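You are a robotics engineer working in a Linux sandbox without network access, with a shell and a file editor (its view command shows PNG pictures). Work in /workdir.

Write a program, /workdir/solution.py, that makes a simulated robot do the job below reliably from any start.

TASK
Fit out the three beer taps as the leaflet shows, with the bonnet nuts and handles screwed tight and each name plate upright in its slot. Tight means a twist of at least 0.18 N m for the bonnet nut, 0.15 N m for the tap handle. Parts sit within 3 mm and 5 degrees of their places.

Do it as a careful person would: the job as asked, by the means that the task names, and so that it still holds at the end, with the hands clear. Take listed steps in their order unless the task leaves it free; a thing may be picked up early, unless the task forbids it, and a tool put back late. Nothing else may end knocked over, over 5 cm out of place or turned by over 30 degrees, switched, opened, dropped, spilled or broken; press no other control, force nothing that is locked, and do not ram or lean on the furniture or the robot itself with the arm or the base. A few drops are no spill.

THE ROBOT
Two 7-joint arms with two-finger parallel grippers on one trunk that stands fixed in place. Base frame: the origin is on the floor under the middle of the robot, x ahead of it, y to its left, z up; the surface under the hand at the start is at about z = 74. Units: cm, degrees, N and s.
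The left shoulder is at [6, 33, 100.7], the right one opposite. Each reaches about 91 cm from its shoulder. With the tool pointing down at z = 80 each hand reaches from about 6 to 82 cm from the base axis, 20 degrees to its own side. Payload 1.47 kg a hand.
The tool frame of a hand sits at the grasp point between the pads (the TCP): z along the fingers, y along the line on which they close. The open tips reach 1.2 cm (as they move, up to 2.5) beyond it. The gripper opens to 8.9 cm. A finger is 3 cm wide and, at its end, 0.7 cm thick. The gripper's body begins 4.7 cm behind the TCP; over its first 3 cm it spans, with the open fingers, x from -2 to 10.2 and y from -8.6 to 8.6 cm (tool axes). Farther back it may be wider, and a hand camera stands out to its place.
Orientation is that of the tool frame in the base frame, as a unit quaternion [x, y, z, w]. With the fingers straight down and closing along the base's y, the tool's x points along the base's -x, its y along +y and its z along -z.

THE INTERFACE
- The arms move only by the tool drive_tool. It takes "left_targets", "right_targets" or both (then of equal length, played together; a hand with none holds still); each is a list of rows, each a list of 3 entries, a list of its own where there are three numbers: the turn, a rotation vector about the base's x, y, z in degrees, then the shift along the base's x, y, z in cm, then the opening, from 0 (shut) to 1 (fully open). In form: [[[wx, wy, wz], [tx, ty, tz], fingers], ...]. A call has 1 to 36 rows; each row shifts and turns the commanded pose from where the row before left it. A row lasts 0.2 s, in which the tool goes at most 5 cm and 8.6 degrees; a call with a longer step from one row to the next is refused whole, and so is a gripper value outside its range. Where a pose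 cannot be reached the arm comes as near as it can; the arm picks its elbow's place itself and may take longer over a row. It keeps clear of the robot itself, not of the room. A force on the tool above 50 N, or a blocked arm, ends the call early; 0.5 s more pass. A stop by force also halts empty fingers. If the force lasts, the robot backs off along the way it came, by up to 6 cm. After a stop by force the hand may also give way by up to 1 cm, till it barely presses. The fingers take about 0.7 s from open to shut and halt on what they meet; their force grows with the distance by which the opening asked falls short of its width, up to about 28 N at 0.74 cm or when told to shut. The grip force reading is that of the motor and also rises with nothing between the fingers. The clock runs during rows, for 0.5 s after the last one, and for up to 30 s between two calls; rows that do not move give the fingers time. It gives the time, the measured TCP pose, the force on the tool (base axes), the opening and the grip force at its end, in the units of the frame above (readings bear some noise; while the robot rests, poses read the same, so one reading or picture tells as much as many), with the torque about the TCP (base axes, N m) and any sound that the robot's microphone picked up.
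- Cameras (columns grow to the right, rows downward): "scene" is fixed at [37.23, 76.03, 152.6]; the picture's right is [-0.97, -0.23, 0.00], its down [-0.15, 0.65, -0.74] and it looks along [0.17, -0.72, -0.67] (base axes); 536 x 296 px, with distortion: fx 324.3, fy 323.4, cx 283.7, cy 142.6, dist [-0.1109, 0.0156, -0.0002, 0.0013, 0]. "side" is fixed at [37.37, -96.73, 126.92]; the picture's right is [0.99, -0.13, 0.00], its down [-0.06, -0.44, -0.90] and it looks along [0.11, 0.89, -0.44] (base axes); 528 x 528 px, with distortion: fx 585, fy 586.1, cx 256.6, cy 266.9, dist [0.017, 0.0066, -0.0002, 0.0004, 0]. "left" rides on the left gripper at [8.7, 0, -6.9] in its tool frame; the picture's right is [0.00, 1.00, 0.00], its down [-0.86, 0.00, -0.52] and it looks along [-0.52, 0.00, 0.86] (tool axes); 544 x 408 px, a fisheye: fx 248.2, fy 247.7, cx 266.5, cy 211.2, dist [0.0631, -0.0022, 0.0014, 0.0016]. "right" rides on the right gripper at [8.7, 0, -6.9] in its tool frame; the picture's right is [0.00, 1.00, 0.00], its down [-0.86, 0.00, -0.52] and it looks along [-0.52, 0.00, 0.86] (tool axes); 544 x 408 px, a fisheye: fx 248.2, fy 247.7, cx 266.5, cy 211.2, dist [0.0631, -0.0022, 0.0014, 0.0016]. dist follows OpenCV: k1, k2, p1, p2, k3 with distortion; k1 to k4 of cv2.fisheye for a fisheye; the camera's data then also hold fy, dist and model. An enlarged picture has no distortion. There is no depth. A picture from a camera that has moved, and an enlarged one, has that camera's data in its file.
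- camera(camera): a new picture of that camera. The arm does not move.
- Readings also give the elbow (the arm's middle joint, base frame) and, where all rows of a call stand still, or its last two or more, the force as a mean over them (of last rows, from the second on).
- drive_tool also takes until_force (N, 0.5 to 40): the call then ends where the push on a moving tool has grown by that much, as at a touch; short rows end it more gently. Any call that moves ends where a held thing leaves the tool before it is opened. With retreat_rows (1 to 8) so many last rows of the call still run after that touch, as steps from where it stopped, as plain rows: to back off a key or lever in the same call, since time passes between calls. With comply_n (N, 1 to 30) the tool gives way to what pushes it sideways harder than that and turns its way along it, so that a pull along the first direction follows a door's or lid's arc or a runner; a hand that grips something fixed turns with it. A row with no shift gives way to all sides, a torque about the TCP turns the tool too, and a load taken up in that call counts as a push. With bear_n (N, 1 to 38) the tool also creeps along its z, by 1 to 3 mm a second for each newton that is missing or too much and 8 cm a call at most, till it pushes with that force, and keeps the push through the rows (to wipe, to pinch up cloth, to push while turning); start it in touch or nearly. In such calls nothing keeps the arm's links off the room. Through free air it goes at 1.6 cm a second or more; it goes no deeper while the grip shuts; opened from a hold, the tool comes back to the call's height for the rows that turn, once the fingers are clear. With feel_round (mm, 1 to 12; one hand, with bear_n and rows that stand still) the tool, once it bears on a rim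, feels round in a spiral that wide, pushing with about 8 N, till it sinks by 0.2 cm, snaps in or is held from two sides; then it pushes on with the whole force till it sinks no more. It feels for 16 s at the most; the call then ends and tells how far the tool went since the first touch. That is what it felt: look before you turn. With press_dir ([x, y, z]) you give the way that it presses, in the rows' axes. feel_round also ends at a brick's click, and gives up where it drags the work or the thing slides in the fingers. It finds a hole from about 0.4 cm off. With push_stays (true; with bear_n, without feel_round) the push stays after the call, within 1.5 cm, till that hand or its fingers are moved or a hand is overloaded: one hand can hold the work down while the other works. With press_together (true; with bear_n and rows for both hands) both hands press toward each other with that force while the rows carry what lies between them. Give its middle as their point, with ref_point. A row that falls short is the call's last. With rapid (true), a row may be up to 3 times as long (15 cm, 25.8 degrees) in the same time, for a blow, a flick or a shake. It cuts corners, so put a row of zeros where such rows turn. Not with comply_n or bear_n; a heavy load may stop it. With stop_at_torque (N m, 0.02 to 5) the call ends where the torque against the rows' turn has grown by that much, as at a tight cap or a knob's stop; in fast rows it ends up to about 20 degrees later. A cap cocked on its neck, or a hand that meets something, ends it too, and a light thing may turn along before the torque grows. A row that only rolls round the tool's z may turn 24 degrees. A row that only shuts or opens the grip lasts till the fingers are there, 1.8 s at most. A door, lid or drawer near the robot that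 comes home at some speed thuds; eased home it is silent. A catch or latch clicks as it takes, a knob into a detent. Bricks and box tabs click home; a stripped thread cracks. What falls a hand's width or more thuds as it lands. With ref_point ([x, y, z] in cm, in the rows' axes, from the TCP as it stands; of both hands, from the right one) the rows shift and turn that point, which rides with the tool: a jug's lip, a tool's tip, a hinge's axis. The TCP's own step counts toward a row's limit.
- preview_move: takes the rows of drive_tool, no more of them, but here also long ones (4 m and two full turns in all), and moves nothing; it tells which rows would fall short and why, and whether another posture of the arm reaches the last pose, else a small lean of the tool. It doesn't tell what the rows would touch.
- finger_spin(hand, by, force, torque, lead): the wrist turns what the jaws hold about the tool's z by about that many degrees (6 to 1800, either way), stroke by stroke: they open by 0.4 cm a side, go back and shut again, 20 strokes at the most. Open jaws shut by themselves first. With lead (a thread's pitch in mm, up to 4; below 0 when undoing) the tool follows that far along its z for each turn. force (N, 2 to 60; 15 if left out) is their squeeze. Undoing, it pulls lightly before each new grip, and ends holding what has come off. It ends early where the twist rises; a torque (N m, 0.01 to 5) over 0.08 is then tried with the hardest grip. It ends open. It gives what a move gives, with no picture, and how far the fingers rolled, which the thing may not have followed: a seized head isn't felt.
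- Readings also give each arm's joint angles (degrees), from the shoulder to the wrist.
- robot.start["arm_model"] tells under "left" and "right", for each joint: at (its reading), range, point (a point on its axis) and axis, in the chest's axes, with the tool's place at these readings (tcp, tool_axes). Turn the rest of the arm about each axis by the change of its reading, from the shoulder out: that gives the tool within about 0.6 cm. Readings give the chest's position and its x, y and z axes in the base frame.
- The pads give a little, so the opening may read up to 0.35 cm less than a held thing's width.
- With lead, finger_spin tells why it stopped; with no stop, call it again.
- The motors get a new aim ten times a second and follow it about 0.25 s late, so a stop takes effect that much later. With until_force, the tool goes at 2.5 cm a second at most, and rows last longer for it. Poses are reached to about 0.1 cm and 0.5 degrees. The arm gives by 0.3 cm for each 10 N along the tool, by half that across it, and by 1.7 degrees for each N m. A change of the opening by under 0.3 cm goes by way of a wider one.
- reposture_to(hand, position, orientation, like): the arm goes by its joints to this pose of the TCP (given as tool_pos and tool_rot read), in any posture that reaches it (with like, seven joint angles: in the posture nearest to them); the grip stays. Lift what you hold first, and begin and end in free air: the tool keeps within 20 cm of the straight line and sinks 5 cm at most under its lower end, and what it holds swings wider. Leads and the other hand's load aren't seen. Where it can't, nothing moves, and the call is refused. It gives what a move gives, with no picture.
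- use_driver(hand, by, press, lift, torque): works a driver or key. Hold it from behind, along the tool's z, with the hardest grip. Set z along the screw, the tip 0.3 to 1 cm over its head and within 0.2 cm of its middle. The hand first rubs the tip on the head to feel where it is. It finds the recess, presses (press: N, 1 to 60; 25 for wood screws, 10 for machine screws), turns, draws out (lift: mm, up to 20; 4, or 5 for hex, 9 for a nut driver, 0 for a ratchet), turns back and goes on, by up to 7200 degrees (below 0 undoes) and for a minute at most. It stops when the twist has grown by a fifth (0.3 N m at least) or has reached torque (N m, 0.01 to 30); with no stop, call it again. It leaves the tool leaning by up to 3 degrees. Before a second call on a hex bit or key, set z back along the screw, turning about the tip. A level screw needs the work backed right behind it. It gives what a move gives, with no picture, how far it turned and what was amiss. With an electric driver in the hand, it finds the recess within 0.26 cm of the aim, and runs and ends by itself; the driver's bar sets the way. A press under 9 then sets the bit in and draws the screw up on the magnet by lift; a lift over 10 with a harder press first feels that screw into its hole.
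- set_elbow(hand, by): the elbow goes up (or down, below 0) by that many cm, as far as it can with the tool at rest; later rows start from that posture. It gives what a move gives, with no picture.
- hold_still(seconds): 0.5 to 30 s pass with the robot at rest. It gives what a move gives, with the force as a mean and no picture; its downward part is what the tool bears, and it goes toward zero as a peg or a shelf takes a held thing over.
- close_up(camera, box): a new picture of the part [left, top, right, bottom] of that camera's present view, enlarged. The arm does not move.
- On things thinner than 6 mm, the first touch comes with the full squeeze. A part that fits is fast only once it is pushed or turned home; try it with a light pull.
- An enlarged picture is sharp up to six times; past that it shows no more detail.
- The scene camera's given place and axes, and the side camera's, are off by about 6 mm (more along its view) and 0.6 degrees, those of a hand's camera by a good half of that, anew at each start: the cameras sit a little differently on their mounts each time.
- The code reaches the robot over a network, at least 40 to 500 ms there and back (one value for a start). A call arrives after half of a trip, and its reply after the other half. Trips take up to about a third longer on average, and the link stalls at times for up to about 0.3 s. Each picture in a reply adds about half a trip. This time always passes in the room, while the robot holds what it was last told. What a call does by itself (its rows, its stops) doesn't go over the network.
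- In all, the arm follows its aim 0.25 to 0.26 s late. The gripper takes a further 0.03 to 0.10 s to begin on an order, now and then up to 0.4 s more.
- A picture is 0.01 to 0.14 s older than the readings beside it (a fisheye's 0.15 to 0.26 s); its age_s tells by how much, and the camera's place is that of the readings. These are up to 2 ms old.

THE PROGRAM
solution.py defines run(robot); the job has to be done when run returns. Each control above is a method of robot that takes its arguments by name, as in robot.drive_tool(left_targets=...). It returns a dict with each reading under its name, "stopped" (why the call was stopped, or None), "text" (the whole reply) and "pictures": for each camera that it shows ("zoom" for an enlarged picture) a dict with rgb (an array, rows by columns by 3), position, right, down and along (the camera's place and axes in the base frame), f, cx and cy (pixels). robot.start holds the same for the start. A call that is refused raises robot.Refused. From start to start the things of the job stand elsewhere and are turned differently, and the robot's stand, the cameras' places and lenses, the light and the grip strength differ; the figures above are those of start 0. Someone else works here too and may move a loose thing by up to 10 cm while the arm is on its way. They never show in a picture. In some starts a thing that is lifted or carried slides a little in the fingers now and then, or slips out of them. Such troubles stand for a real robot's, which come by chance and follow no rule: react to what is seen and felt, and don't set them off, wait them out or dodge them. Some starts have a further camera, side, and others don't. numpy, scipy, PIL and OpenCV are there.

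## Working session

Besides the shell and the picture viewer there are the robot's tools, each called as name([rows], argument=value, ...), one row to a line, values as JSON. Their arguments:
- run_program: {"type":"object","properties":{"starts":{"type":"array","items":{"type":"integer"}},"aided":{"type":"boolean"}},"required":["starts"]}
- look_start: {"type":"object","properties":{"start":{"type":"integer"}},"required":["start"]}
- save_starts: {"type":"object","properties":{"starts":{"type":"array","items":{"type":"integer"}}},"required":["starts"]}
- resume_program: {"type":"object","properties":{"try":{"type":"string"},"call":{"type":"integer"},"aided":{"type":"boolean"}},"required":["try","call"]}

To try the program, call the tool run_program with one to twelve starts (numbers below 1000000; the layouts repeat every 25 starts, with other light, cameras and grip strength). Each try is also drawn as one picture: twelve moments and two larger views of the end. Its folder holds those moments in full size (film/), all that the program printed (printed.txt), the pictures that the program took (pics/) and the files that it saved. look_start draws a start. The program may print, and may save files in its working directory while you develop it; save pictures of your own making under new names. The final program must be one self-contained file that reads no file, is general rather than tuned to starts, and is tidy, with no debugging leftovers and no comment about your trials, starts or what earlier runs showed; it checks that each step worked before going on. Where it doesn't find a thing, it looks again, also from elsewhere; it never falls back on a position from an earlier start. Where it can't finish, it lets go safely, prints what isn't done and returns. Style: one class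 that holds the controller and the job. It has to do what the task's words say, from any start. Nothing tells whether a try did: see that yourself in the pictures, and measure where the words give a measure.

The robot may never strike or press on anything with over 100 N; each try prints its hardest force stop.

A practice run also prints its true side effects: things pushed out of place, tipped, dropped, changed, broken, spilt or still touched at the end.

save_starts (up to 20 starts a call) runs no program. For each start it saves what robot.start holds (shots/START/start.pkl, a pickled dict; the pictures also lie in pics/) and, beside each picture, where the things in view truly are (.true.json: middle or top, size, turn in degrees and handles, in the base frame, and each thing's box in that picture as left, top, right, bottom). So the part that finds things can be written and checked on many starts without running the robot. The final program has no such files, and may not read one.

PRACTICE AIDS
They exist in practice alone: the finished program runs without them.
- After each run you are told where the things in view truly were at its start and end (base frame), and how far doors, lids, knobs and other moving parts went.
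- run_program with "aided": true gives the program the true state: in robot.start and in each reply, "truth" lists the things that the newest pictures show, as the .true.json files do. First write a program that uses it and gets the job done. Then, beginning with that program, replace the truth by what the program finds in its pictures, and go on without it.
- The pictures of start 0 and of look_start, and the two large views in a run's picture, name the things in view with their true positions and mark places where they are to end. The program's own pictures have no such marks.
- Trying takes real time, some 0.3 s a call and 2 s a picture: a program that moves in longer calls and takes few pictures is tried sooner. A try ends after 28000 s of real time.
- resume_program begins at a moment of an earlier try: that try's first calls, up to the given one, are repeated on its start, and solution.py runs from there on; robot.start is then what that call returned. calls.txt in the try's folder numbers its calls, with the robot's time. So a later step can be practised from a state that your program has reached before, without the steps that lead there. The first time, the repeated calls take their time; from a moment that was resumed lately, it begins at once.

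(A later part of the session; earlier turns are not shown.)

```bash
cd /workdir && sed -n 420,860p job.py
```

```text
    def seen(self, view, points, pixels):
        """Which of the points, with their pixels, nothing known hides in this view."""
        depth = self.sample(view.depth, pixels.reshape(len(pixels), -1, 2), cv2.INTER_NEAREST).reshape(pixels.shape[:-1])
        offsets = points - view.eye
        return (np.linalg.norm(offsets, axis=-1) < depth + 1.0) & (offsets @ view.axes[2] > 1.0)

    def overhead(self, views, points, name):
        """How much the points look like the named colour, on average over the views that see them."""
        total, count = 0.06, 0.3
        for view in views:
            if name not in view.maps:
                view.maps[name] = self.likeness(view.colours, name).astype(np.float32)
            pixels = self.project(view, points)
            seen = self.seen(view, points, pixels)
            total, count = total + seen * self.sample(view.maps[name], pixels), count + seen
        return (total / count).astype(np.float32)

    @staticmethod
    def likeness(colours, name):
        """How much each colour is like the named one, from 0 to 1."""
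        hue, spread, least, most, darkest, brightest = COLOURS[name]
        light, strength = colours[..., 0], np.hypot(colours[..., 1], colours[..., 2])
        off = np.abs((np.degrees(np.arctan2(colours[..., 2], colours[..., 1])) - hue + 180) % 360 - 180)
        ramps = [(spread - off) / 12, (strength - least) / (0.6 * least + 1e-3), (most - strength) / (0.4 * most),
                 (light - darkest) / 0.3, (brightest - light) / 0.3]
        return np.prod([np.clip(ramp + 0.5, 0, 1) for ramp in ramps], axis=0)

    def grounded(self, points):
        """The points moved up or down onto the table or a board on it."""
        points = np.array(points, float)
        points[..., 2] = TABLE
        for board in self.fixtures.get("boards", []):
            local = self.carry(np.linalg.inv(board.pose), points)
            points[(np.abs(local[..., :2]) < board.half[:2]).all(-1), 2] = board.pose[2, 3] + board.half[2]
        return points

    def spot(self, views, patches, yaws, area, count=1, cell=0.5, keep_off=()):
        """The best places and turns for a pattern, each with its score.

        A patch is a colour, its height, a rectangle (x from, to, y from, to) and a weight."""
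        reach = int(max(np.hypot(np.abs(box[:2]).max(), np.abs(box[2:]).max()) for _, _, box, _ in patches) / cell) + 1
        points = self.grounded(self.grid(*area, TABLE, cell))
        maps = {(name, rise): self.overhead(views, points + Z * rise, name) for name, rise in {patch[:2] for patch in patches}}
        offsets = self.grid([-reach] * 2, [reach + 1] * 2, 0, 1) * cell
        scores = []
        for yaw in yaws:
            x, y, _ = np.moveaxis(offsets @ self.turn(Z * yaw), -1, 0)
            kernels = dict.fromkeys(maps, 0)
            for name, rise, box, weight in patches:
                inside = np.prod([np.clip(gap / cell + 0.5, 0, 1) for gap in
                                  (x - box[0], box[1] - x, y - box[2], box[3] - y)], axis=0)
                kernels[name, rise] = kernels[name, rise] + weight * inside / inside.sum()
            scores.append(sum(cv2.filter2D(maps[key], -1, kernels[key], borderType=cv2.BORDER_REPLICATE) for key in maps))
        best, turns, found = np.max(scores, axis=0), np.argmax(scores, axis=0), []
        best[self.distances(points.reshape(-1, 3) + Z * 0.3, keep_off).reshape(best.shape) < 0.7] = -1
        for _ in range(count):
            at = np.unravel_index(best.argmax(), best.shape)
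            found.append((float(best[at]), self.pose(points[at], self.turn(Z * yaws[turns[at]]))))
            best[np.linalg.norm(points - points[at], axis=-1) < 1.9] = -1
        return found

    @staticmethod
    def framed(name, rise, half_x, half_y, gap, rim, weight=1.0):
        """Patches for a rectangle of a colour that is not found round it."""
        x, y = half_x + gap, half_y + gap
        sides = [(x, x + rim, -y, y), (-x - rim, -x, -y, y), (-x, x, y, y + rim), (-x, x, -y - rim, -y)]
        return [(name, rise, (-half_x, half_x, -half_y, half_y), weight)] + [(name, rise, box, -weight / 4) for box in sides]

    def tap_shapes(self):
        """The block with its taps, in its own frame."""
        shapes = [self.box([0, 0, BLOCK[2]], BLOCK)]
        for side in (1, -1):
            shapes += [self.box([0, side * 18.1, 0.3], [1.2, 1.3, 0.3]),
                       self.rod([0, side * DOWEL[1], 10], DOWEL * [1, side, 1], 0.4)]
        for y in TAPS.values():
            shapes += [self.rod([-2.7, y, 6.2], [x, y, 6.2], radius) for x, radius in ((-3.0, 2.4), (-5, 1.65), (-11.2, 1.25))]
            shapes += [self.rod([-9.4, y, 5.2], [-11, y, 1.6], 0.6), self.rod([LEVER[0], y, 6.2], [LEVER[0], y, 8.75], 1.0),
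                       self.rod([LEVER[0], y, 8], LEVER + Y * y, 0.5)]
        return shapes

    def find_block(self, views):
        patches = self.framed("walnut", 10, 2.4, 16.5, 0.4, 1.5) + [
            ("table", 0, (-22, -13, -17, 17), 0.3), ("table", 0, (4, 7, -15, 15), 0.3)]
        patches += [("steel", 6.5, (-11, -3.5, y - 1, y + 1), 0.3) for y in TAPS.values()]
        score, pose = self.spot(views, patches, np.arange(-20, 21, 2), WORKSPACE)[0]
        return pose if score > 1.0 else None

    def find_furniture(self, views):
        """The leaflet and the two pale boards, as obstacles."""
        patches = [("paper", 0, (0.3, 3, -21, 21), 1), ("paper", 0, (-3, -0.3, -21, 21), -0.5),
                   ("paper", 0, (-2, 1.5, 22, 25), -0.25), ("paper", 0, (-2, 1.5, -25, -22), -0.25)]
        score, pose = self.spot(views, patches, np.arange(-30, 51, 2.5), ((45, -45), (110, 85)))[0]
        self.fixtures["leaflet"] = []
        if score > 0.3:
            lean = self.turn(Y * 28.5)
            self.fixtures["leaflet"] = self.placed(pose, [self.box(lean @ [0.4, 0, 15], [0.6, 21.8, 15.3], lean),
                                                          self.box([12, 0, 0.2], [12.5, 23.2, 0.2])])
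        self.occlude(views, self.fixtures["leaflet"])
        boards = []
        for side, half in ((1, PEG_BOARD), (-1, RACK)):
            middle = self.carry(self.block, [0, side * 36, 0])[:2]
            patches = self.framed("pale", 0.9, half[0], half[1], 0.2, 1.2)
            score, pose = self.spot(views, patches, [self.turn_of(self.block)[2]], (middle - 18, middle + 18))[0]
            if score > 0.15:
                boards.append(self.placed(pose, [self.box(Z * half[2], half)])[0])
                if side > 0:
                    self.fixtures["pegs"] = self.placed(pose, [self.rod(PEG * i * [1, 1, 0], PEG * [i, i, 1], 0.9) for i in (-1, 0, 1)])
        self.fixtures["boards"] = boards

    def part_shapes(self, kind):
        """A part in its own frame, whose origin is the middle of its foot."""
        if kind in BOXES:
            return [self.box(Z * BOXES[kind][2], BOXES[kind])]
        if kind == "handle":
            return [self.rod(Z * 0, Z * 4.5, 1.05), self.rod(Z * 4.5, Z * 9.5, 1.4)]
        radius, height = np.max(PROFILES[kind], axis=0)
        return [self.rod(Z * 0, Z * height, radius)]

    def part_cloud(self, kind, pose):
        return np.vstack([self.skin(shape, 0.6) for shape in self.placed(pose, self.part_shapes(kind))])

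    def patterns(self, part):
        """For each way in which a part may rest: its patches, the turns to try and its pose in the pattern."""
        if part.kind == "rail":
            return [(self.framed("oak", 1.6, 2.4, 17.1, 0.5, 1.0), np.arange(-90, 90, 3), np.eye(4))]
        if part.kind == "plate":
            upright = [(part.colour, rise, (-0.25, 0.25, -2.8, 2.8), 0.4) for rise in (1.2, 2, 4.7)]
            upright += [(part.colour, rise, (-0.25, 0.25, side - 0.5, side + 0.5), -0.2) for rise in (2, 4.7) for side in (-4, 4)]
            return [(upright, np.arange(-15, 16, 5), self.pose(Z * -0.3)),
                    (self.framed(part.colour, 0.5, 2.6, 2.6, 0.7, 1.0), np.arange(0, 90, 6),
                     self.pose([-3, 0, 0.25], self.turn(Y * 90)))]
        if part.kind == "handle":
            standing = [(part.colour, rise, (-0.6, 0.6, -0.6, 0.6), 0.25) for rise in (3, 5.5, 8.5)]
            lying = [(part.colour, 1.3, (3, 9, -0.6, 0.6), 0.7), ("brass", 1.0, (0.2, 1.6, -0.5, 0.5), 0.3)]
            return [(standing + [("brass", 0.9, (-0.5, 0.5, -0.5, 0.5), 0.25)], [0], np.eye(4)),
                    (lying, np.arange(0, 360, 6), self.pose(Z * 0.95, self.turn(Y * 86.5)))]
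        radius, height = np.max(PROFILES[part.kind], axis=0)
        return [(self.framed(part.colour, 0.7 * height, 0.7 * radius, 0.7 * radius, 0.5 * radius + 0.3, 0.6), [0], np.eye(4))]

    def candidates(self, views, part, area, count=1):
        """Likely poses of a part on the table, each with its score, the best first."""
        cell = 0.3 if part.kind in RINGS else 0.5
        taken = self.obstacles(without=[part], skip=("boards", "pegs", "rack" if part.kind == "plate" else ""))
        found = [(score, pose @ rest) for patches, yaws, rest in self.patterns(part)
                 for score, pose in self.spot(views, patches, yaws, area, count, cell, taken)]
        return sorted(found, key=lambda pair: -pair[0])[:count]

    def find_parts(self, views, area):
        """Look for each part whose place is not known."""
        self.occlude(views, [shape for part in self.parts if part.pose is not None
                             for shape in self.placed(part.pose, self.part_shapes(part.kind))], blank=True)
        for part in self.parts:
            if part.pose is None:
                alike = [other for other in self.parts if (other.kind, other.colour) == (part.kind, part.colour) and other.pose is None]
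                for other, (score, pose) in zip(alike, self.candidates(views, part, area, len(alike))):
                    other.score = score
                    if score > 0.3:
                        other.pose = pose
                        if part.kind == "plate" and pose[2, 2] > 0.9:
                            self.fixtures.setdefault("rack", []).extend(self.placed(pose, [self.box(Z * 0.7, [0.8, 3.6, 0.7])]))
                        self.occlude(views, self.placed(pose, self.part_shapes(part.kind)), blank=True)

    # ------------------------------------------------------------------ measuring by edges

    @staticmethod
    def strokes(starts, ends, spacing):
        """Points and tangents along straight edges, as rows of six."""
        rows = [np.zeros((0, 6))]
        for start, end in zip(starts, ends):
            count = int(np.ceil(np.linalg.norm(end - start) / spacing))
            steps = (np.arange(count)[:, None] + 0.5) / count
            rows.append(np.c_[start + steps * (end - start), np.tile(end - start, (count, 1))])
        return np.vstack(rows)

    def prism_edges(self, corners, height, eye, spacing):
        """The edges of an upright prism, its corners listed anticlockwise, that face the eye."""
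        low = np.c_[corners, np.zeros(len(corners))]
        high, onward = low + Z * height, np.roll(low, -1, axis=0) - low
        facing = np.sum(np.cross(onward, Z) * (eye - low), axis=1) > 0
        top, bottom, upright = facing | (eye[2] > height), facing | (eye[2] < 0), facing != np.roll(facing, 1)
        return self.strokes([*high[top], *low[bottom], *low[upright]],
                            [*(high + onward)[top], *(low + onward)[bottom], *high[upright]], spacing)

    def lathe_edges(self, profile, eye, spacing):
        """The outline and the sharp rims of a turned shape; its profile lists radius and height from below."""
        profile = np.array(profile, float)
        runs = self.unit(np.diff(profile, axis=0))
        distance, bearing = np.hypot(eye[0], eye[1]), np.arctan2(eye[1], eye[0])
        limits = (runs[:, 1] * profile[:-1, 0] + runs[:, 0] * (eye[2] - profile[:-1, 1])) / max(distance, 1e-6)
        rows = []
        for i in range(1, len(runs)):
            angles = np.linspace(-np.pi, np.pi, int(np.ceil(2 * np.pi * profile[i, 0] / spacing)), endpoint=False)
            below, above = (runs[k, 1] * np.cos(angles) > limits[k] for k in (i - 1, i))
            angles = angles[(below != above) | (above & (runs[i - 1] @ runs[i] < 0.8))] + bearing
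            out = np.c_[np.cos(angles), np.sin(angles), 0 * angles]
            rows.append(np.c_[out * profile[i, 0] + Z * profile[i, 1], np.cross(Z, out)])
        for i in np.flatnonzero((runs[:, 1] > 0) & (np.abs(limits) < runs[:, 1])):
            for angle in bearing + np.array([1, -1]) * np.arccos(limits[i] / runs[i, 1]):
                ends = profile[i:i + 2] @ [[np.cos(angle), np.sin(angle), 0], Z]
                rows.append(self.strokes(ends[:1], ends[1:], spacing))
        return np.vstack(rows)

    @staticmethod
    def rectangle(half_x, half_y):
        return np.array([[1, -1], [1, 1], [-1, 1], [-1, -1]]) * [half_x, half_y]

    def block_edges(self, eye):
        rows = [self.prism_edges(self.rectangle(*BLOCK[:2]), 2 * BLOCK[2], eye, 0.7)]
        pins = [(DOWEL * [1, side, 1], [(0.39, -1.2), (0.39, -0.2), (0.22, 0), (0, 0)]) for side in (1, -1)]
        pins += [(LEVER + Y * y, [(0.49, -3.5), (0.49, -0.1), (0.39, 0), (0, 0)]) for y in TAPS.values()]
        for top, profile in pins:
            rows.append(self.lathe_edges(profile, eye - top, 0.2) + np.r_[top, 0, 0, 0])
        rows = np.vstack(rows)
        return rows[rows[:, 2] > 0.5]

    def visible_edges(self, view, pose, edges):
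        """The edge points of a thing that a view shows: in its own frame, in the picture, and their normals there."""
        rows = edges(self.carry(np.linalg.inv(pose), view.eye))
        points = self.carry(pose, rows[:, :3])
        pixels = self.project(view, points)
        tangents = self.unit(self.project(view, points + 0.01 * self.unit(rows[:, 3:]) @ pose[:3, :3].T) - pixels)
        shown = self.seen(view, points, pixels) & ((pixels > 4) & (pixels < np.array(view.depth.shape[::-1]) - 5)).all(1)
        return rows[shown, :3], pixels[shown], tangents[shown, ::-1] * [-1, 1]

    @staticmethod
    def contrasts(view):
        """A view's brightness and colour on scales on which an edge of either counts alike."""
        red, green, blue = cv2.split(np.log(view.rgb.astype(np.float32) + 15))
        return cv2.merge([green, 1.5 * (red - green), 1.5 * (blue - green)])

    def match(self, view, pose, edges, reach):
        """For each edge point, the picture's edge within reach (cm) across it, and a weight."""
        points, pixels, normals = self.visible_edges(view, pose, edges)
        scale = view.focal[0] / np.linalg.norm(self.carry(pose, points) - view.eye, axis=1)
        if len(points) == 0:
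            return SimpleNamespace(points=points, pixels=pixels, normals=normals, weights=scale, scale=scale)
        reach = max(2.0, reach * np.median(scale))
        steps = np.arange(-reach - 4, reach + 4.1, 0.5)
        across = pixels[:, None] + steps[:, None] * normals[:, None]
        image = self.contrasts(view)
        profile = sum(self.sample(image, across + aside * normals[:, None, ::-1] * [-1, 1]) for aside in (-1.5, 0, 1.5)) / 3
        slope = np.linalg.norm(gaussian_filter1d(profile, 2.0, axis=1, order=1), axis=2) * 2
        peaks = (slope >= np.roll(slope, 1, axis=1)) & (slope > np.roll(slope, -1, axis=1)) & (np.abs(steps) <= reach)
        rating = peaks * np.sqrt(slope) * np.exp(-0.5 * (steps / reach) ** 2)
        at, every = np.clip(rating.argmax(1), 1, len(steps) - 2), np.arange(len(points))
        before, peak, after = (slope[every, at + k] for k in (-1, 0, 1))
        offsets = steps[at] + 0.25 * (before - after) / np.minimum(before - 2 * peak + after, -1e-6)
        weights = peaks[every, at] * np.clip(peak / 0.025 - 0.4, 0, 1)
        return SimpleNamespace(points=points, pixels=pixels + (offsets * peaks[every, at])[:, None] * normals,
                               normals=normals, weights=weights, scale=scale)

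    def fit(self, views, edges, place, spread, reaches, matches=None):
        """Adjust values, of the given spread about zero, till the edges of the thing at place(values) lie on those seen.

        Returns its pose and the share of its edges that the pictures bear out."""
        values, spread = np.zeros(len(spread)), np.array(spread, float)

        def misses(trial):
            pose = place(trial)
            return np.concatenate([np.sum((self.project(view, self.carry(pose, m.points)) - m.pixels) * m.normals, axis=1)
                                   / m.scale for view, m in zip(views, matches)])

        for stage, reach in enumerate(reaches):
            if stage or matches is None:
                matches = [self.match(view, place(values), edges, reach) for view in views]
            strengths = np.concatenate([m.weights for m in matches])
            miss = misses(values)
            slopes = np.array([misses(values + step) - miss for step in np.diag(spread * 0.01)]).T * 100
            change = np.zeros(len(values))
            for tolerance in reach / np.array([1.5, 3, 5, 5]):
                weights = strengths / (1 + ((miss + slopes @ change) / tolerance) ** 2) / 0.04 ** 2
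                change = -np.linalg.solve((slopes.T * weights) @ slopes + np.eye(len(values)),
                                          (slopes.T * weights) @ miss + values / spread)
            values = values + change * spread
        return place(values), np.sum(strengths * (np.abs(misses(values)) < 0.06)) / max(len(strengths), 20)

    def search(self, views, edges, poses, step):
        """Of the poses, which lie a step apart, the one at which the edges of a thing lie best on those seen."""
        poses, total = np.array(poses), 0
        for view in views:
            points, _, normals = self.visible_edges(view, poses[len(poses) // 2], edges)
            if len(points) == 0:
                continue
            blur = max(1.0, 0.4 * step * view.focal[0] / np.linalg.norm(poses[0, :3, 3] - view.eye))
            image = cv2.GaussianBlur(self.contrasts(view), (0, 0), blur)
            pixels = self.project(view, points @ poses[:, :3, :3].transpose(0, 2, 1) + poses[:, None, :3, 3])
            steps = self.sample(image, pixels + blur * normals) - self.sample(image, pixels - blur * normals)
            total = total + np.sqrt(np.minimum(np.linalg.norm(steps, axis=2), 0.3)).sum(1)
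        return poses[np.argmax(total)]

    def nudged(self, pose, shift, turn=(0, 0, 0)):
        return self.pose(pose[:3, 3] + shift, self.turn(turn) @ pose[:3, :3])

    def around(self, pose, reach, step, yaws=(0,)):
        """Poses on a level grid round a pose."""
        steps = np.linspace(-reach, reach, 2 * int(reach / step) + 1)
        turned = [self.nudged(pose, 0, Z * yaw) for yaw in yaws]
        return [self.shifted(one, [x, y, 0]) for one in turned for x in steps for y in steps]

    def calibrate(self, views, rough):
        """Find the block's pose together with how each camera sits on its hand and each hand's readings are off."""
        def place(values):
            for i, hand in enumerate(HANDS):
                self.mount_error[hand], self.shift[hand] = values[3 + 9 * i:9 + 9 * i], values[9 + 9 * i:12 + 9 * i]
            for view in views:
                self.mounted(view)
            return self.nudged(rough, [*values[:2], 0], Z * values[2])

        matches = []
        for view in views:
            near = self.search([view], self.block_edges, self.around(rough, 1.8, 0.2, np.arange(-5, 5.1)), 0.2)
            near, _ = self.fit([view], self.block_edges, lambda values: self.nudged(near, values[:3], values[3:]),
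                               [0.3] * 3 + [0.5] * 3, (0.3, 0.2, 0.12))
            matches.append(self.match(view, near, self.block_edges, 0.1))
        return self.fit(views, self.block_edges, place, [1, 1, 2] + ([0.25] * 3 + [0.3] * 3 + [0.15] * 3) * 2,
                        (2.0, 0.2, 0.12, 0.08), matches)

    # ------------------------------------------------------------------ routes

    def obstacles(self, without=(), skip=()):
        shapes = [shape for name, group in self.fixtures.items() if name not in skip for shape in group]
        for part in self.parts:
            if part.pose is not None and not any(part is other for other in [*without, *self.load.values()]):
                shapes += self.placed(part.pose, self.part_shapes(part.kind))
        return shapes

    @staticmethod
    def distances(points, shapes, far=3.0):
        """How far each point is from the nearest shape, up to far; below zero inside one."""
        nearest = np.full(len(points), far)
        if not shapes:
            return nearest
        spans = np.array([np.abs(shape.pose[:3, :3]) @ shape.half + far for shape in shapes])
        middles = np.array([shape.pose[:3, 3] for shape in shapes])
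        low = np.flatnonzero(points[:, 2] < (middles + spans)[:, 2].max())
        if len(low) == 0:
            return nearest
        x, y, z = np.ascontiguousarray(points[low].T)
        bounds = np.array([[x.min(), y.min(), z.min()], [x.max(), y.max(), z.max()]])
        for i in np.flatnonzero(((middles + spans > bounds[0]) & (middles - spans < bounds[1])).all(1)):
            shape, middle, span = shapes[i], middles[i], spans[i]
            near = low[(np.abs(y - middle[1]) < span[1]) & (np.abs(x - middle[0]) < span[0]) & (z < middle[2] + span[2])]
            local = np.abs((points[near] - middle) @ shape.pose[:3, :3])
            if shape.round:
                local[:, 0], local[:, 1] = np.hypot(local[:, 0], local[:, 1]), -far
            local -= shape.half
            gap = np.linalg.norm(np.maximum(local, 0), axis=1) + np.minimum(local.max(1), 0)
            nearest[near] = np.minimum(nearest[near], gap)
        return nearest

    def hand_cloud(self, opening):
        key = round(float(opening), 1)
        if key not in self.hand_clouds:
            shapes = self.hand_shapes(key)
            spacings = [0.6] * 2 + [0.8] * 8 + [1.2] * 6 + [2.5]
            self.hand_clouds[key] = np.vstack([self.skin(*pair) for pair in zip(shapes, spacings)])
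        return self.hand_clouds[key]

    def moving_cloud(self, hand):
        """Points on the hand and on what it holds, in the tool frame."""
        part = self.load[hand]
        if part is None:
            return self.hand_cloud(self.opening[hand])
        return np.vstack([self.hand_cloud(self.reading[hand + "_opening"]), self.part_cloud(part.kind, part.in_hand)])

    def clearances(self, cloud, poses, shapes):
        """The least gap between the cloud and the shapes at each pose."""
        poses = np.array(poses)
        points = cloud @ poses[:, :3, :3].transpose(0, 2, 1) + poses[:, None, :3, 3]
        return self.distances(points.reshape(-1, 3), shapes).reshape(len(poses), -1).min(1)

    def routes(self, start, goal):
        """Lists of corners between two poses, the shorter ones first."""
        yield [goal]
        ends = np.array([start[:3, 3], goal[:3, 3]])
        for height in np.arange(ends[:, 2].max(), 116, 3.0):
            yield [self.pose([*ends[0, :2], height], start[:3, :3]), self.pose([*ends[1, :2], height], goal[:3, :3]), goal]
        for near in (52, 44, 36):
            for rise in (0, 4, 8, 14, 22):
                tops = [self.shifted(end, Z * rise * (end[2, 3] < 96)) for end in (start, goal)]
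                height = max(top[2, 3] for top in tops)
                pulled = [self.pose([min(near, top[0, 3]), top[1, 3], height], top[:3, :3]) for top in tops]
                yield [tops[0], *pulled, tops[1], goal]

    def plan_route(self, hand, goal):
        """The rows of a route to the goal that the arm can follow and that keeps clear of everything, or None."""
        start, cloud = self.tool(hand), self.moving_cloud(hand)
        shapes = self.obstacles() + [self.box([50, 0, TABLE - 5], [80, 90, 5])]
        end_gaps = self.clearances(cloud, [start, goal], shapes)
        for corners in self.routes(start, goal):
            for extra_twist in (0, 1):
                legs = [(a, b, extra_twist * (np.abs(a - b)[:3, :3].max() > 1e-6))
                        for a, b in zip([start] + corners, corners) if np.abs(a - b).max() > 1e-6]
                rows = [pose for a, b, twist in legs for pose in self.line(a, b, twist) + [b]][:-1]
                if not rows:
                    return [goal]
                if self.trace(hand, rows, self.joints(hand)) is None:
                    continue
                fine = np.array([pose for leg in legs for pose in self.line(*leg, step=1.5)])
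                wanted = np.min([np.full(len(fine), 1.8)] + [
                    gap - 0.15 + 0.25 * np.linalg.norm(fine[:, :3, 3] - end[:3, 3], axis=1)
                    for gap, end in zip(end_gaps, (start, goal))], axis=0)
                if np.all(self.clearances(cloud, fine, shapes) >= wanted):
                    return rows
        return None

    def travel(self, hand, goal, rows=None):
        rows = rows or self.plan_route(hand, goal)
        if rows is None:
            raise self.Setback("no free way for the %s arm" % hand)
        stopped = self.follow(hand, rows + [goal] * 2)
        error = np.linalg.inv(goal) @ self.tool(hand)
        if stopped or np.linalg.norm(error[:3, 3]) > 1.5 or np.linalg.norm(self.turn_of(error)) > 5:
            raise self.Setback("the %s arm did not arrive" % hand)

    def park(self, hand):
        """Take an arm to its own side, out of the other's way, and let its shoulder unwind."""
        place = np.array([34.0, SIDE[hand] * 52, 106.0])
        if np.linalg.norm(self.tool(hand)[:3, 3] - place) > 3:
            poses = [self.pose(place, self.downward(yaw)) for yaw in range(0, 360, 30)]
            poses = [pose for pose in poses if self.posture(hand, pose, margin=40) is not None]
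            self.travel_to_any(hand, sorted(poses, key=lambda pose: -np.sum(pose[:3, :3] * self.tool(hand)[:3, :3])))
        self.unwind(hand)

    def travel_to_any(self, hand, poses):
        """Go to the first of the poses to which there is a free way, and return it."""
        for pose in poses:
            rows = self.plan_route(hand, pose)
            if rows:
                self.travel(hand, pose, rows)
                return pose
        raise self.Setback("no free way for the %s arm" % hand)

    def unwind(self, hand):
        """Long moves let the upper arm drift round its own axis: turn it back, high above the table."""
        if abs(self.joints(hand)[2]) < 55 or self.load[hand] is not None:
            return
        high = self.shifted(self.tool(hand), Z * max(0, 101 - self.tool(hand)[2, 3]))
        high[0, 3] = min(high[0, 3], 52)
        like = self.posture(hand, high, margin=3)
```

```bash
cd /workdir && sed -n 860,1329p job.py
```

```text
        like = self.posture(hand, high, margin=3)
        if like is not None and self.plan_route(hand, high):
            self.travel(hand, high)
            self.call("reposture_to", hand=hand, position=(high[:3, 3] - self.shift[hand]).tolist(),
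                      orientation=Rotation.from_matrix(high[:3, :3]).as_quat().tolist(), like=like.tolist())

    def view_from(self, hand, eye, target, yaw=None):
        """Bring the camera to eye, looking at the target; yaw is the turn of the hand to prefer."""
        liked = self.tool(hand)[:3, :3] if yaw is None else self.downward(yaw)
        poses = sorted(self.viewpoints(np.array(eye, float), target), key=lambda pose: -np.sum(pose[:3, :3] * liked))
        gaps = self.clearances(self.hand_cloud(self.opening[hand]), poses, self.obstacles())
        try:
            self.travel_to_any(hand, (pose for pose, gap in zip(poses, gaps)
                                      if gap > 1.5 and self.posture(hand, pose, margin=15) is not None))
        except self.Setback:
            return False
        return True

    # ------------------------------------------------------------------ looking

    def wide_view(self, hand):
        return self.develop(self.snapshot(hand))

    def survey(self):
        """Look over the whole table, measure the block and the cameras, and find every part."""
        views = [self.develop(self.picture(hand, self.lens[hand])) for hand in HANDS]
        self.park("right")
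        for hand in HANDS:
            self.make_way(hand)
            for eye, target, yaw in STATIONS:
                mirror = [1, SIDE[hand], 1]
                if self.view_from(hand, np.multiply(eye, mirror), np.multiply(target, mirror), yaw * SIDE[hand]):
                    views.append(self.wide_view(hand))
        self.block = self.find_block(views)
        if self.block is None:
            raise self.Setback("the tap block is not to be seen")
        self.note_fixtures(views)
        close = []
        for hand in HANDS[::-1]:
            self.make_way(hand)
            close += self.views_of_block(hand)
        self.block, share = self.calibrate(close, self.block)
        if share < 0.4:
            raise self.Setback("the tap block could not be measured")
        for view in views + close:
            self.mounted(view)
            view.depth = self.hand_mask(view) * np.float32(FAR)
        self.note_fixtures(views + close)
        del self.fixtures["unknown"]
        self.find_parts(views + close, self.table_area())

    def note_fixtures(self, views):
        self.fixtures = {"taps": self.placed(self.block, self.tap_shapes())}
        self.occlude(views, self.fixtures["taps"])
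        self.find_furniture(views)
        self.fixtures["unknown"] = self.placed(self.block, [self.box([-5, 0, 5.5], [30, 60, 5.5])])

    def table_area(self):
        return self.block[:2, 3] + [-34, -57], self.block[:2, 3] + [28, 57]

    def views_of_block(self, hand):
        """Enlarged pictures of the block from above, from the side and from the front."""
        views = []
        for eye, target, yaw in BLOCK_STATIONS:
            eye, target = self.carry(self.block, np.multiply([eye, target], [1, SIDE[hand], 1]))
            if any(self.view_from(hand, eye + [-back, SIDE[hand] * aside, back / 2], target, yaw * SIDE[hand])
                   for back, aside in ((0, 0), (0, 8), (5, 0), (5, 16), (10, 16))):
                self.call("hold_still", seconds=0.5)
                views.append(self.develop(self.close_up(hand, target, 15)))
        return views

    def make_way(self, hand):
        """Park the other arm."""
        self.park(HANDS[1 - HANDS.index(hand)])

    def part_edges(self, kind, eye):
        if kind in PROFILES:
            return self.lathe_edges(PROFILES[kind], eye, 0.15)
        if kind == "plate":
            arc = np.radians(np.linspace(0, 90, 5))
            corner = [3, 6] + PLATE_CORNER * (np.c_[np.cos(arc), np.sin(arc)] - 1)
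            frame = self.pose(X * -0.25, np.array([Y, Z, X]).T)
            rows = self.prism_edges(np.vstack([[3, 0], corner, corner[::-1] * [-1, 1], [-3, 0]]), 0.5,
                                    self.carry(np.linalg.inv(frame), eye), 0.2)
            return np.c_[self.carry(frame, rows[:, :3]), rows[:, 3:] @ frame[:3, :3].T]
        rows = [self.prism_edges(self.rectangle(2.7, 17.4), 1.6, eye, 0.5)]
        for y in TAPS.values():
            corners = np.c_[self.rectangle(0.325, 3.075) + [0, y], [1.6] * 4]
            rows += [self.strokes(corners[::2], corners[1::2], 0.5), self.strokes(corners[1::2], corners[2::-2], 0.1)]
        for centre in (DOWEL * [1, side, 0] for side in (1, -1)):
            rows.append(self.lathe_edges([(1, 1.6), (0.45, 1.6), (0.45, 0)], eye - centre, 0.15) + np.r_[centre, 0, 0, 0])
        return np.vstack(rows)

    @staticmethod
    def height(kind):
        return 2 * BOXES[kind][2] if kind in BOXES else PROFILES[kind][:, 1].max()

    def middle(self, part, pose=None):
        return self.carry(part.pose if pose is None else pose, Z * self.height(part.kind) / 2)

    def measure(self, hand, part):
        """Correct the pose of a resting part from an enlarged picture. Returns whether it was there."""
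        view = self.close_up(hand, self.middle(part), KINDS[part.kind].view)
        self.occlude([view], self.obstacles(without=[part], skip=("leaflet", "boards")))
        upright, centre = part.pose[2, 2] > 0.9, self.middle(part)
        sunk = 1.4 if part.kind == "plate" and upright else -1

        def edges(eye):
            rows = self.part_edges(part.kind, eye)
            return rows[rows[:, 2] > sunk]

        turns = upright == (part.kind in BOXES) or not upright
        grounds = self.grounded(centre + self.grid((-2, -2), (3, 3), 0, 2))[..., 2] - self.grounded(part.pose[:3, 3])[2]
        spread = [0.5, 0.5, 0.03, 0.1, 0.1, 3 * turns + 0.01]
        if part.kind == "handle" and not upright:
            spread = [0.5, 0.5, 0.3, 2, 2, 3]
        results = []
        for rise in np.unique(grounds.round(2)) if part.kind in PROFILES else [0]:
            poses = self.around(self.shifted(part.pose, Z * rise), 1.3, 0.15 if turns else 0.08, np.arange(-6, 6.1, 1.5) if turns else [0])
            near = self.search([view], edges, poses, 0.15 if turns else 0.08)
            results.append(self.fit([view], edges, lambda values: self.nudged(near, values[:3], values[3:]), spread, (0.2, 0.12, 0.08)))
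        pose, share = max(results, key=lambda result: result[1])
        self.seen_at(view, part, pose, edges, share)
        if share > 0.4:
            part.pose = pose
        return share > 0.4

    def measure_held(self, hand):
        """Correct where the held part sits in the fingers, from an enlarged picture."""
        part, tool = self.load[hand], self.tool(hand)
        view = self.close_up(hand, self.carry(tool @ part.in_hand, KINDS[part.kind].watch), KINDS[part.kind].view)
        view.depth[:] = FAR
        pivot = self.pose(Z * 1.0)

        def edges(eye):
            return self.part_edges(part.kind, eye)

        def slid(x, z, tilt, y=0.0, twist=(0, 0)):
            return view.tool @ pivot @ self.pose([x, y, z], self.turn([twist[0], tilt, twist[1]])) @ np.linalg.inv(pivot) @ part.in_hand

        steps = np.arange(-0.8, 0.81, 0.1)
        results = []
        for tilts in ([0], [-4, 4], [-8, 8], [-13, 13], [-19, 19]):
            near = self.search([view], edges, [slid(x, z, tilt) for tilt in tilts for x in steps for z in steps], 0.1)
            results.append(self.fit([view], edges, lambda values: view.tool @ self.pose(values[:3], self.turn(values[3:]))
                                    @ np.linalg.inv(view.tool) @ near, [0.3, 0.1, 0.2, 0.5, 3, 0.5], (0.2, 0.12, 0.08)))
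            if results[-1][1] > 0.65:
                break
        pose, share = max(results, key=lambda result: result[1])
        self.seen_at(view, part, pose, edges, share)
        if share > 0.4:
            part.in_hand = np.linalg.inv(view.tool) @ pose
        return share > 0.4

    def seen_at(self, view, part, pose, edges, share):
        pass

    def look_for(self, part, near=None):
        """Find a part that is not where it was: first round that place, then all over the table."""
        part.pose = None
        for wide in ([False] if near is not None else []) + [True, True]:
            views = []
            if wide:
                area = self.table_area()
                offset = self.random.uniform(-4, 4, 3) * [1, 1, 0]
                stations = [(hand, self.carry(self.block, np.multiply([eye, target], [1, SIDE[hand], 1]) + offset))
                            for hand in HANDS for eye, target in SEARCH_STATIONS]
            else:
                area = np.maximum(near[:2] - 24, self.table_area()[0]), np.minimum(near[:2] + 24, self.table_area()[1])
                hand = HANDS[int(near[1] < 0)]
                ground = np.array([*near[:2], TABLE])
                stations = [(hand, (ground + offset, ground + np.multiply(offset, [0.3, 0.3, 0])))
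                            for offset in ([-12, 9, 32], [-12, -9, 32], [4, -9, 36], [4, 9, 36])]
            for hand, (eye, target) in stations:
                self.make_way(hand)
                if self.view_from(hand, eye, target):
                    views.append(self.wide_view(hand))
            if views:
                self.occlude(views, self.fixtures["taps"] + self.fixtures["leaflet"])
                self.find_parts(views, area)
            if part.pose is not None:
                return
        raise self.Setback("a %s is not to be found" % part.kind)

    # ------------------------------------------------------------------ choosing a grasp

    def grasp_pose(self, anchor, axes, width, floor):
        """The tool's pose with its pads round the anchor, as deep as they may go without passing the floor."""
        pad = (self.grid((-1.5, -3.8), (1.51, 0.01), 0, 0.1).reshape(-1, 3)[:, [0, 2, 1]] + Z * self.tip(width)) @ axes.T
        height = max(floor - pad[:, 2].min(), anchor[2] - (self.tip(width) - 2.2) * axes[2, 2])
        chord = pad[np.abs(pad[:, 2] + height - anchor[2]) < 0.25].mean(0)
        return self.pose([*(anchor - chord)[:2], height], axes)

    def grasps(self, part):
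        """Ways to take a part as it rests, as pairs of a cost and a tool pose."""
        kind, pose, upright = KINDS[part.kind], part.pose, part.pose[2, 2] > 0.9
        floor = pose[2, 3] + kind.floor if upright else self.grounded(self.carry(pose, Z * kind.hold))[2] + 0.12
        if upright and part.kind in PROFILES:
            yaws = np.arange(0, 360, 15)
        else:
            across = {"rail": pose[:3, 0], "plate": pose[:3, 1]}.get(part.kind, np.cross(Z, pose[:3, 2]))
            yaws = np.degrees(np.arctan2(across[1], across[0])) + np.array([90, -90])
        found = []
        for offset in (0, 3, -3, 6, -6) if part.kind == "rail" else (0,):
            anchor = self.carry(pose, [0, offset, kind.hold])
            for pitch in (0, 15, -15, 30, -30, 45, -45, 55, 65):
                cost = abs(pitch) / 12 + (pitch < 0) + abs(offset) / 2
                found += [(cost, self.grasp_pose(anchor, self.downward(yaw, pitch), kind.width, floor)) for yaw in yaws]
        return found

    def backed(self, pose, by):
        return self.shifted(pose, -by * pose[:3, 2])

    def gaps(self, cloud, poses, moves, shapes):
        """For each pose, the least gap of the cloud to the shapes over the moves, a function of the pose each."""
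        reach = np.linalg.norm(cloud, axis=1).max() + 14
        shapes = [shape for shape in shapes
                  if np.linalg.norm(shape.pose[:3, 3] - poses[0][:3, 3]) < reach + np.linalg.norm(shape.half)]
        gaps = np.array([np.min(cloud @ pose[2, :3]) + pose[2, 3] - TABLE for pose in poses])
        gaps = np.where(gaps > 0.02, 3.0, -1.0)
        for move in moves:
            still_free = np.flatnonzero(gaps > 0)
            for batch in np.array_split(still_free, len(still_free) // 60 + 1) if len(still_free) else []:
                gaps[batch] = np.minimum(gaps[batch], self.clearances(cloud, [move(poses[i]) for i in batch], shapes))
        return gaps

    def free_grasps(self, part, shapes):
        """The grasps that keep clear of the shapes, with a higher cost where they only just do."""
        costs, poses = zip(*self.grasps(part))
        width = KINDS[part.kind].width
        approach = [lambda pose, by=by: self.backed(pose, by) for by in (0, 1.5, 3.5, HOVER)]
        gaps = self.gaps(self.hand_cloud(width + SLACK), poses, approach, shapes)
        gaps = np.minimum(gaps, self.gaps(self.hand_cloud(width), poses, approach[:1], shapes))
        own = self.gaps(self.hand_cloud(width + SLACK), poses, approach[:1], self.placed(part.pose, self.part_shapes(part.kind)))
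        return [(cost + 4 * max(0, 1 - gap / 1.2) ** 2, pose) for cost, pose, gap, clear in zip(costs, poses, gaps, own)
                if gap > 0.06 and clear > 0.1]

    def lift_path(self, part, grasp, shapes):
        """The shift by which a grasped part comes free, straight up if that can be, or None."""
        cloud = np.vstack([self.hand_cloud(KINDS[part.kind].width), self.part_cloud(part.kind, np.linalg.inv(grasp) @ part.pose)])
        for shift in [Z * 4.0] + ([] if part.kind == "plate" else [-5.0 * grasp[:3, 2], -8.0 * grasp[:3, 2]]):
            gaps = self.clearances(cloud, [self.shifted(grasp, shift * share) for share in (0, 0.25, 0.5, 0.75, 1)], shapes)
            if gaps[1:].min() >= min(gaps[0], 0.1) - 0.02 and gaps[-1] > 0.3:
                return shift
        return None

    def placings(self, hand, part, in_hand, target):
        """Tool poses at which the held part sits on the target and the hand has room, the best first."""
        poses = [target.pose @ self.pose(axes=self.turn(Z * yaw)) @ np.linalg.inv(in_hand) for yaw in target.yaws]
        width, shapes = KINDS[part.kind].width, self.obstacles(without=[part])
        rises = [lambda pose, by=by: self.shifted(pose, Z * by * target.rise) for by in (0, 0.5, 1)]
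        gaps = np.minimum(self.gaps(self.hand_cloud(width), poses, rises, shapes),
                          self.gaps(self.hand_cloud(width + SLACK), poses, rises, shapes))
        now = self.tool(hand)[:3, :3]
        for i in np.argsort([6 * max(0, 0.8 - gap) - np.sum(pose[:3, :3] * now) for pose, gap in zip(poses, gaps)]):
            if gaps[i] > 0.06 and all(self.posture(hand, rise(poses[i])) is not None for rise in rises[::2]):
                yield poses[i]

    def transfers(self, part, target, shapes=None):
        """Hands and grasps with which a part can be taken to the target, the best first."""
        shapes = self.obstacles(without=[part]) if shapes is None else shapes
        options, verdicts = [], {}
        for cost, grasp in self.free_grasps(part, shapes):
            for hand in HANDS:
                if not any(hand == other and np.sum(grasp[:3, :3] * axes) > 2.85 for other, axes in part.failed):
                    away = max(0, -SIDE[hand] * (grasp[1, 3] + target.pose[1, 3])) / 40
                    options.append((cost + away - 0.2 * np.sum(grasp[:3, :3] * self.tool(hand)[:3, :3]), hand, grasp))
        for _, hand, grasp in sorted(options, key=lambda option: option[0]):
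            in_hand = np.linalg.inv(grasp) @ part.pose
            key = hand, tuple(in_hand[:3, 2 * (part.kind in PROFILES):].round(1).ravel())
            if verdicts.get(key) is False or any(self.posture(hand, self.backed(grasp, by)) is None for by in (0, HOVER)):
                continue
            if key not in verdicts:
                verdicts[key] = next(self.placings(hand, part, in_hand, target), None) is not None
            if verdicts[key] and self.lift_path(part, grasp, [shape for shape in shapes if shape.half[2] > 0.75]) is not None:
                yield hand, grasp

    def seat(self, kind, tap):
        """Where a part is put on: its pose, the turns that it may have, and from how high it is lowered."""
        pose = self.block @ self.pose(KINDS[kind].seat + Y * TAPS.get(tap, 0))
        yaws = {"rail": (0, 180), "plate": (0,)}.get(kind, range(0, 360, 15))
        entry = {"rail": DOWEL[2], "plate": 11.6}.get(kind, LEVER[2])
        return SimpleNamespace(pose=pose, yaws=yaws, rise=entry + 1.0 - KINDS[kind].seat[2], tap=tap)

    # ------------------------------------------------------------------ taking and putting

    def holds(self, hand):
        part = self.load[hand]
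        return part is not None and abs(self.reading[hand + "_opening"] - KINDS[part.kind].width + 0.05) < 0.4

    def fetch(self, part, target):
        """Take a part in a way that lets it be put on the target. Returns the hand, or None where there is no such way."""
        for _ in range(4):
            if part.pose is None:
                self.look_for(part)
            hand, grasp = self.hover_over(part, target)
            if hand is None:
                return None
            known = part.pose
            if not self.measure(hand, part):
                self.look_for(part, near=self.middle(part))
                continue
            grasp = self.level_change(part, known) @ grasp
            shapes = self.obstacles(without=[part])
            if self.gaps(self.hand_cloud(self.opening[hand]), [grasp], [lambda pose: pose], shapes)[0] > 0.03:
                self.take(hand, part, grasp)
                return hand
        raise self.Setback("the %s could not be reached" % part.kind)

    def level_change(self, part, known):
        """The shift and the turn about the vertical that took a part from its known pose to the present one."""
        old, new = (self.carry(pose, Z * KINDS[part.kind].hold) for pose in (known, part.pose))
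        yaw = self.turn_of(part.pose @ np.linalg.inv(known))[2]
        return self.pose(new, self.turn(Z * yaw)) @ self.pose(-old)

    def hover_over(self, part, target):
        for tried, (hand, grasp) in enumerate(self.transfers(part, target)):
            if tried > 12:
                break
            self.make_way(hand)
            self.unwind(hand)
            self.opening[hand] = KINDS[part.kind].width + SLACK
            rows = self.plan_route(hand, self.backed(grasp, HOVER))
            if rows:
                self.travel(hand, self.backed(grasp, HOVER), rows)
                return hand, grasp
        return None, None

    def take(self, hand, part, grasp):
        """From above a part: go down, shut the fingers on it and lift it."""
        part.failed.append((hand, grasp[:3, :3]))
        lift = self.lift_path(part, grasp, [shape for shape in self.obstacles(without=[part]) if shape.half[2] > 0.75])
        self.creep(hand, self.backed(grasp, HOVER - 2.5))
        met = self.creep(hand, self.backed(grasp, 0.5))
        if not met:
            self.settle(hand, grasp, 0.1)
        if met or np.linalg.norm(self.tool(hand)[:3, 3] - grasp[:3, 3]) > 0.35:
            self.creep(hand, self.backed(grasp, HOVER), force=15)
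            raise self.Setback("the fingers met something beside the %s" % part.kind)
        self.load[hand], part.in_hand = part, np.linalg.inv(self.tool(hand)) @ part.pose
        part.in_hand[1, 3] -= self.carry(part.in_hand, Z * KINDS[part.kind].hold)[1]
        self.grip(hand, 0)
        if not self.holds(hand):
            self.let_go(hand)
            raise self.Setback("the %s was not between the fingers" % part.kind)
        if self.creep(hand, self.shifted(self.tool(hand), Z * 4.0 if lift is None else lift), force=12, step=1.0) or not self.holds(hand):
            raise self.Setback("the %s did not come up" % part.kind)
        part.failed.pop()

    def let_go(self, hand):
        """Open the fingers and back away."""
        part, self.load[hand] = self.load[hand], None
        self.grip(hand, KINDS[part.kind].width + SLACK)
        self.back_away(hand)

    def back_away(self, hand):
        tool = self.tool(hand)
        ways = [self.line(tool, goal, step=1.5) for goal in (self.backed(tool, 5), self.shifted(tool, Z * 5))]
        way = max(ways, key=lambda poses: self.clearances(self.moving_cloud(hand), poses, self.obstacles()).min())
        self.follow(hand, way)

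    def bring(self, hand, target):
        """Carry the held part over the target and line it up. Returns the tool's pose with the part seated."""
        part = self.load[hand]
        poses = (self.shifted(pose, Z * target.rise) for pose in self.placings(hand, part, part.in_hand, target))
        above = self.travel_to_any(hand, poses) @ part.in_hand
        self.measure_held(hand)
        pose = self.tool(hand) @ part.in_hand
        if part.kind in PROFILES:
            above[:3, :3] = self.turn(self.swing(pose[:3, 2], above[:3, 2])) @ pose[:3, :3]
        above = above @ np.linalg.inv(part.in_hand)
        self.settle(hand, above)
        if not self.holds(hand):
            raise self.Setback("the %s slipped out" % part.kind)
        return self.shifted(above, -Z * target.rise)

    def put_on(self, hand, target):
        """Lower the held part onto its seat, feeling for the way in, and let go once it is home."""
        part, kind = self.load[hand], KINDS[self.load[hand].kind]
        seated = self.bring(hand, target)
        for _ in range(3):
            self.follow(hand, [self.tool(hand)] * 30, bear_n=kind.push, feel_round=3, press_dir=[0, 0, -1])
            left = self.tool(hand)[2, 3] - seated[2, 3]
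            self.note("put", part.kind, (self.tool(hand)[:3, 3] - seated[:3, 3]), self.reading[hand + "_force"], self.reading["stopped"])
            if not self.holds(hand) or left < 0.3 or left > target.rise - 1.25:
                break
        if not self.holds(hand) or left > 0.3:
            raise self.Setback("the %s did not go home" % part.kind)
        part.pose, part.fitted = target.pose, True
        self.let_go(hand)

    def note(self, *words):
        pass

    # ------------------------------------------------------------------ screwing

    def wrist_room(self, hand, angles=None):
        """How far the tool can roll back and forth about its z."""
        angles = self.joints(hand) if angles is None else angles
        tool, _, axes = self.forward(hand, angles)
        return np.sort((self.arm[hand].limits[6] * 0.92 - angles[6]) * np.sign(axes[6] @ tool[:3, 2]))

    def screw(self, part, last_hand):
        """Turn a nut or handle down its thread, stroke by stroke, and tighten it."""
        kind, thread = KINDS[part.kind], THREADS[part.kind]
        top = part.pose[:3, 3] + Z * thread.grip
        hands = [hand for hand in sorted(HANDS, key=lambda hand: hand != last_hand)
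                 if self.posture(hand, self.pose(top + [1, -SIDE[hand], 4], self.downward(180))) is not None]
        if not hands:
            raise self.Setback("no hand reaches the %s from above" % part.kind)
        hand = hands[0]
        self.make_way(hand)
        self.opening[hand] = kind.width + 1.0
        poses = [self.pose(top + Z * 4, self.downward(yaw)) for yaw in range(0, 360, 20)]
        poses = sorted(poses, key=lambda pose: -np.sum(pose[:3, :3] * self.tool(hand)[:3, :3]))
        self.travel_to_any(hand, (pose for pose in poses if self.posture(hand, pose, margin=15) is not None))
        turned, seated = 0.0, False
        while not seated and turned < 360 * (thread.turns + 1.5):
            self.take_hold(hand, part, top - Z * thread.pitch * min(turned / 360, thread.turns), kind.width - 0.4)
            self.follow(hand, [self.shifted(self.tool(hand), -0.15 * Z)])
            went, seated = self.roll(hand, self.wrist_room(hand)[1], stop_at_torque=0.1)
            turned += went
            self.note("stroke", round(turned), seated, self.tool(hand)[:3, 3] - top, self.reading[hand + "_force"], self.reading[hand + "_wrist_torque"], self.reading[hand + "_gripper_force"], self.joints(hand))
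        self.take_hold(hand, part, top - Z * thread.pitch * min(turned / 360, thread.turns), 0, room=200)
        twist = 0.0
        while twist < thread.tight + 0.05 and self.wrist_room(hand)[1] > 10:
            went, _ = self.roll(hand, min(50, self.wrist_room(hand)[1]), step=2, stop_at_torque=thread.tight + 0.08 - twist)
            twist = self.twist(hand)
            turned += went
            self.note("tighten", round(turned), twist, self.reading[hand + "_force"], self.reading["stopped"])
        self.grip(hand, kind.width + 1.0)
        part.pose = self.shifted(part.pose, -Z * thread.pitch * thread.turns)
        self.back_away(hand)
        if twist < thread.tight + 0.02:
            raise self.Setback("the %s did not come tight" % part.kind)

    def take_hold(self, hand, part, place, opening, room=360):
        """Open, roll the wrist back till it has room to turn, centre the hand on the place and shut it again."""
        self.grip(hand, KINDS[part.kind].width + 1.0)
        back, forth = self.wrist_room(hand)
        if max(back, forth - room) < -5:
            self.roll(hand, max(back, forth - room))
        axes = self.tool(hand)[:3, :3]
        self.settle(hand, self.pose(place, self.turn(self.swing(axes[:, 2], -Z)) @ axes), 0.15)
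        self.grip(hand, opening)

    def twist(self, hand):
        """The torque with which the tool turns what it holds, as the mean of a few readings."""
        return np.mean([self.call("hold_still", seconds=0.5)[hand + "_wrist_torque"][2] for _ in range(3)])

    # ------------------------------------------------------------------ the job

    def choose_part(self, kind, tap):
        if kind in RINGS:
            loose = [part for part in self.parts if part.kind == kind and not part.fitted]
            return max(loose, key=lambda part: -FAR if part.pose is None else part.pose[1, 3])
        return next(part for part in self.parts if part.kind == kind and part.colour in (tap, "oak"))

    def fit_part(self, kind, tap):
        part, target = self.choose_part(kind, tap), self.seat(kind, tap)
        hand = self.fetch(part, target)
        if hand is None:
            raise self.Setback("no way to take the %s" % kind)
        self.put_on(hand, target)
        if kind in THREADS:
            self.screw(part, hand)

    def steps(self):
        return [("rail", None)] + [("plate", tap) for tap in ("green", "blue", "red")] + [
            (kind, tap) for kind in ("washer", "nut", "collar", "handle") for tap in TAPS]
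```

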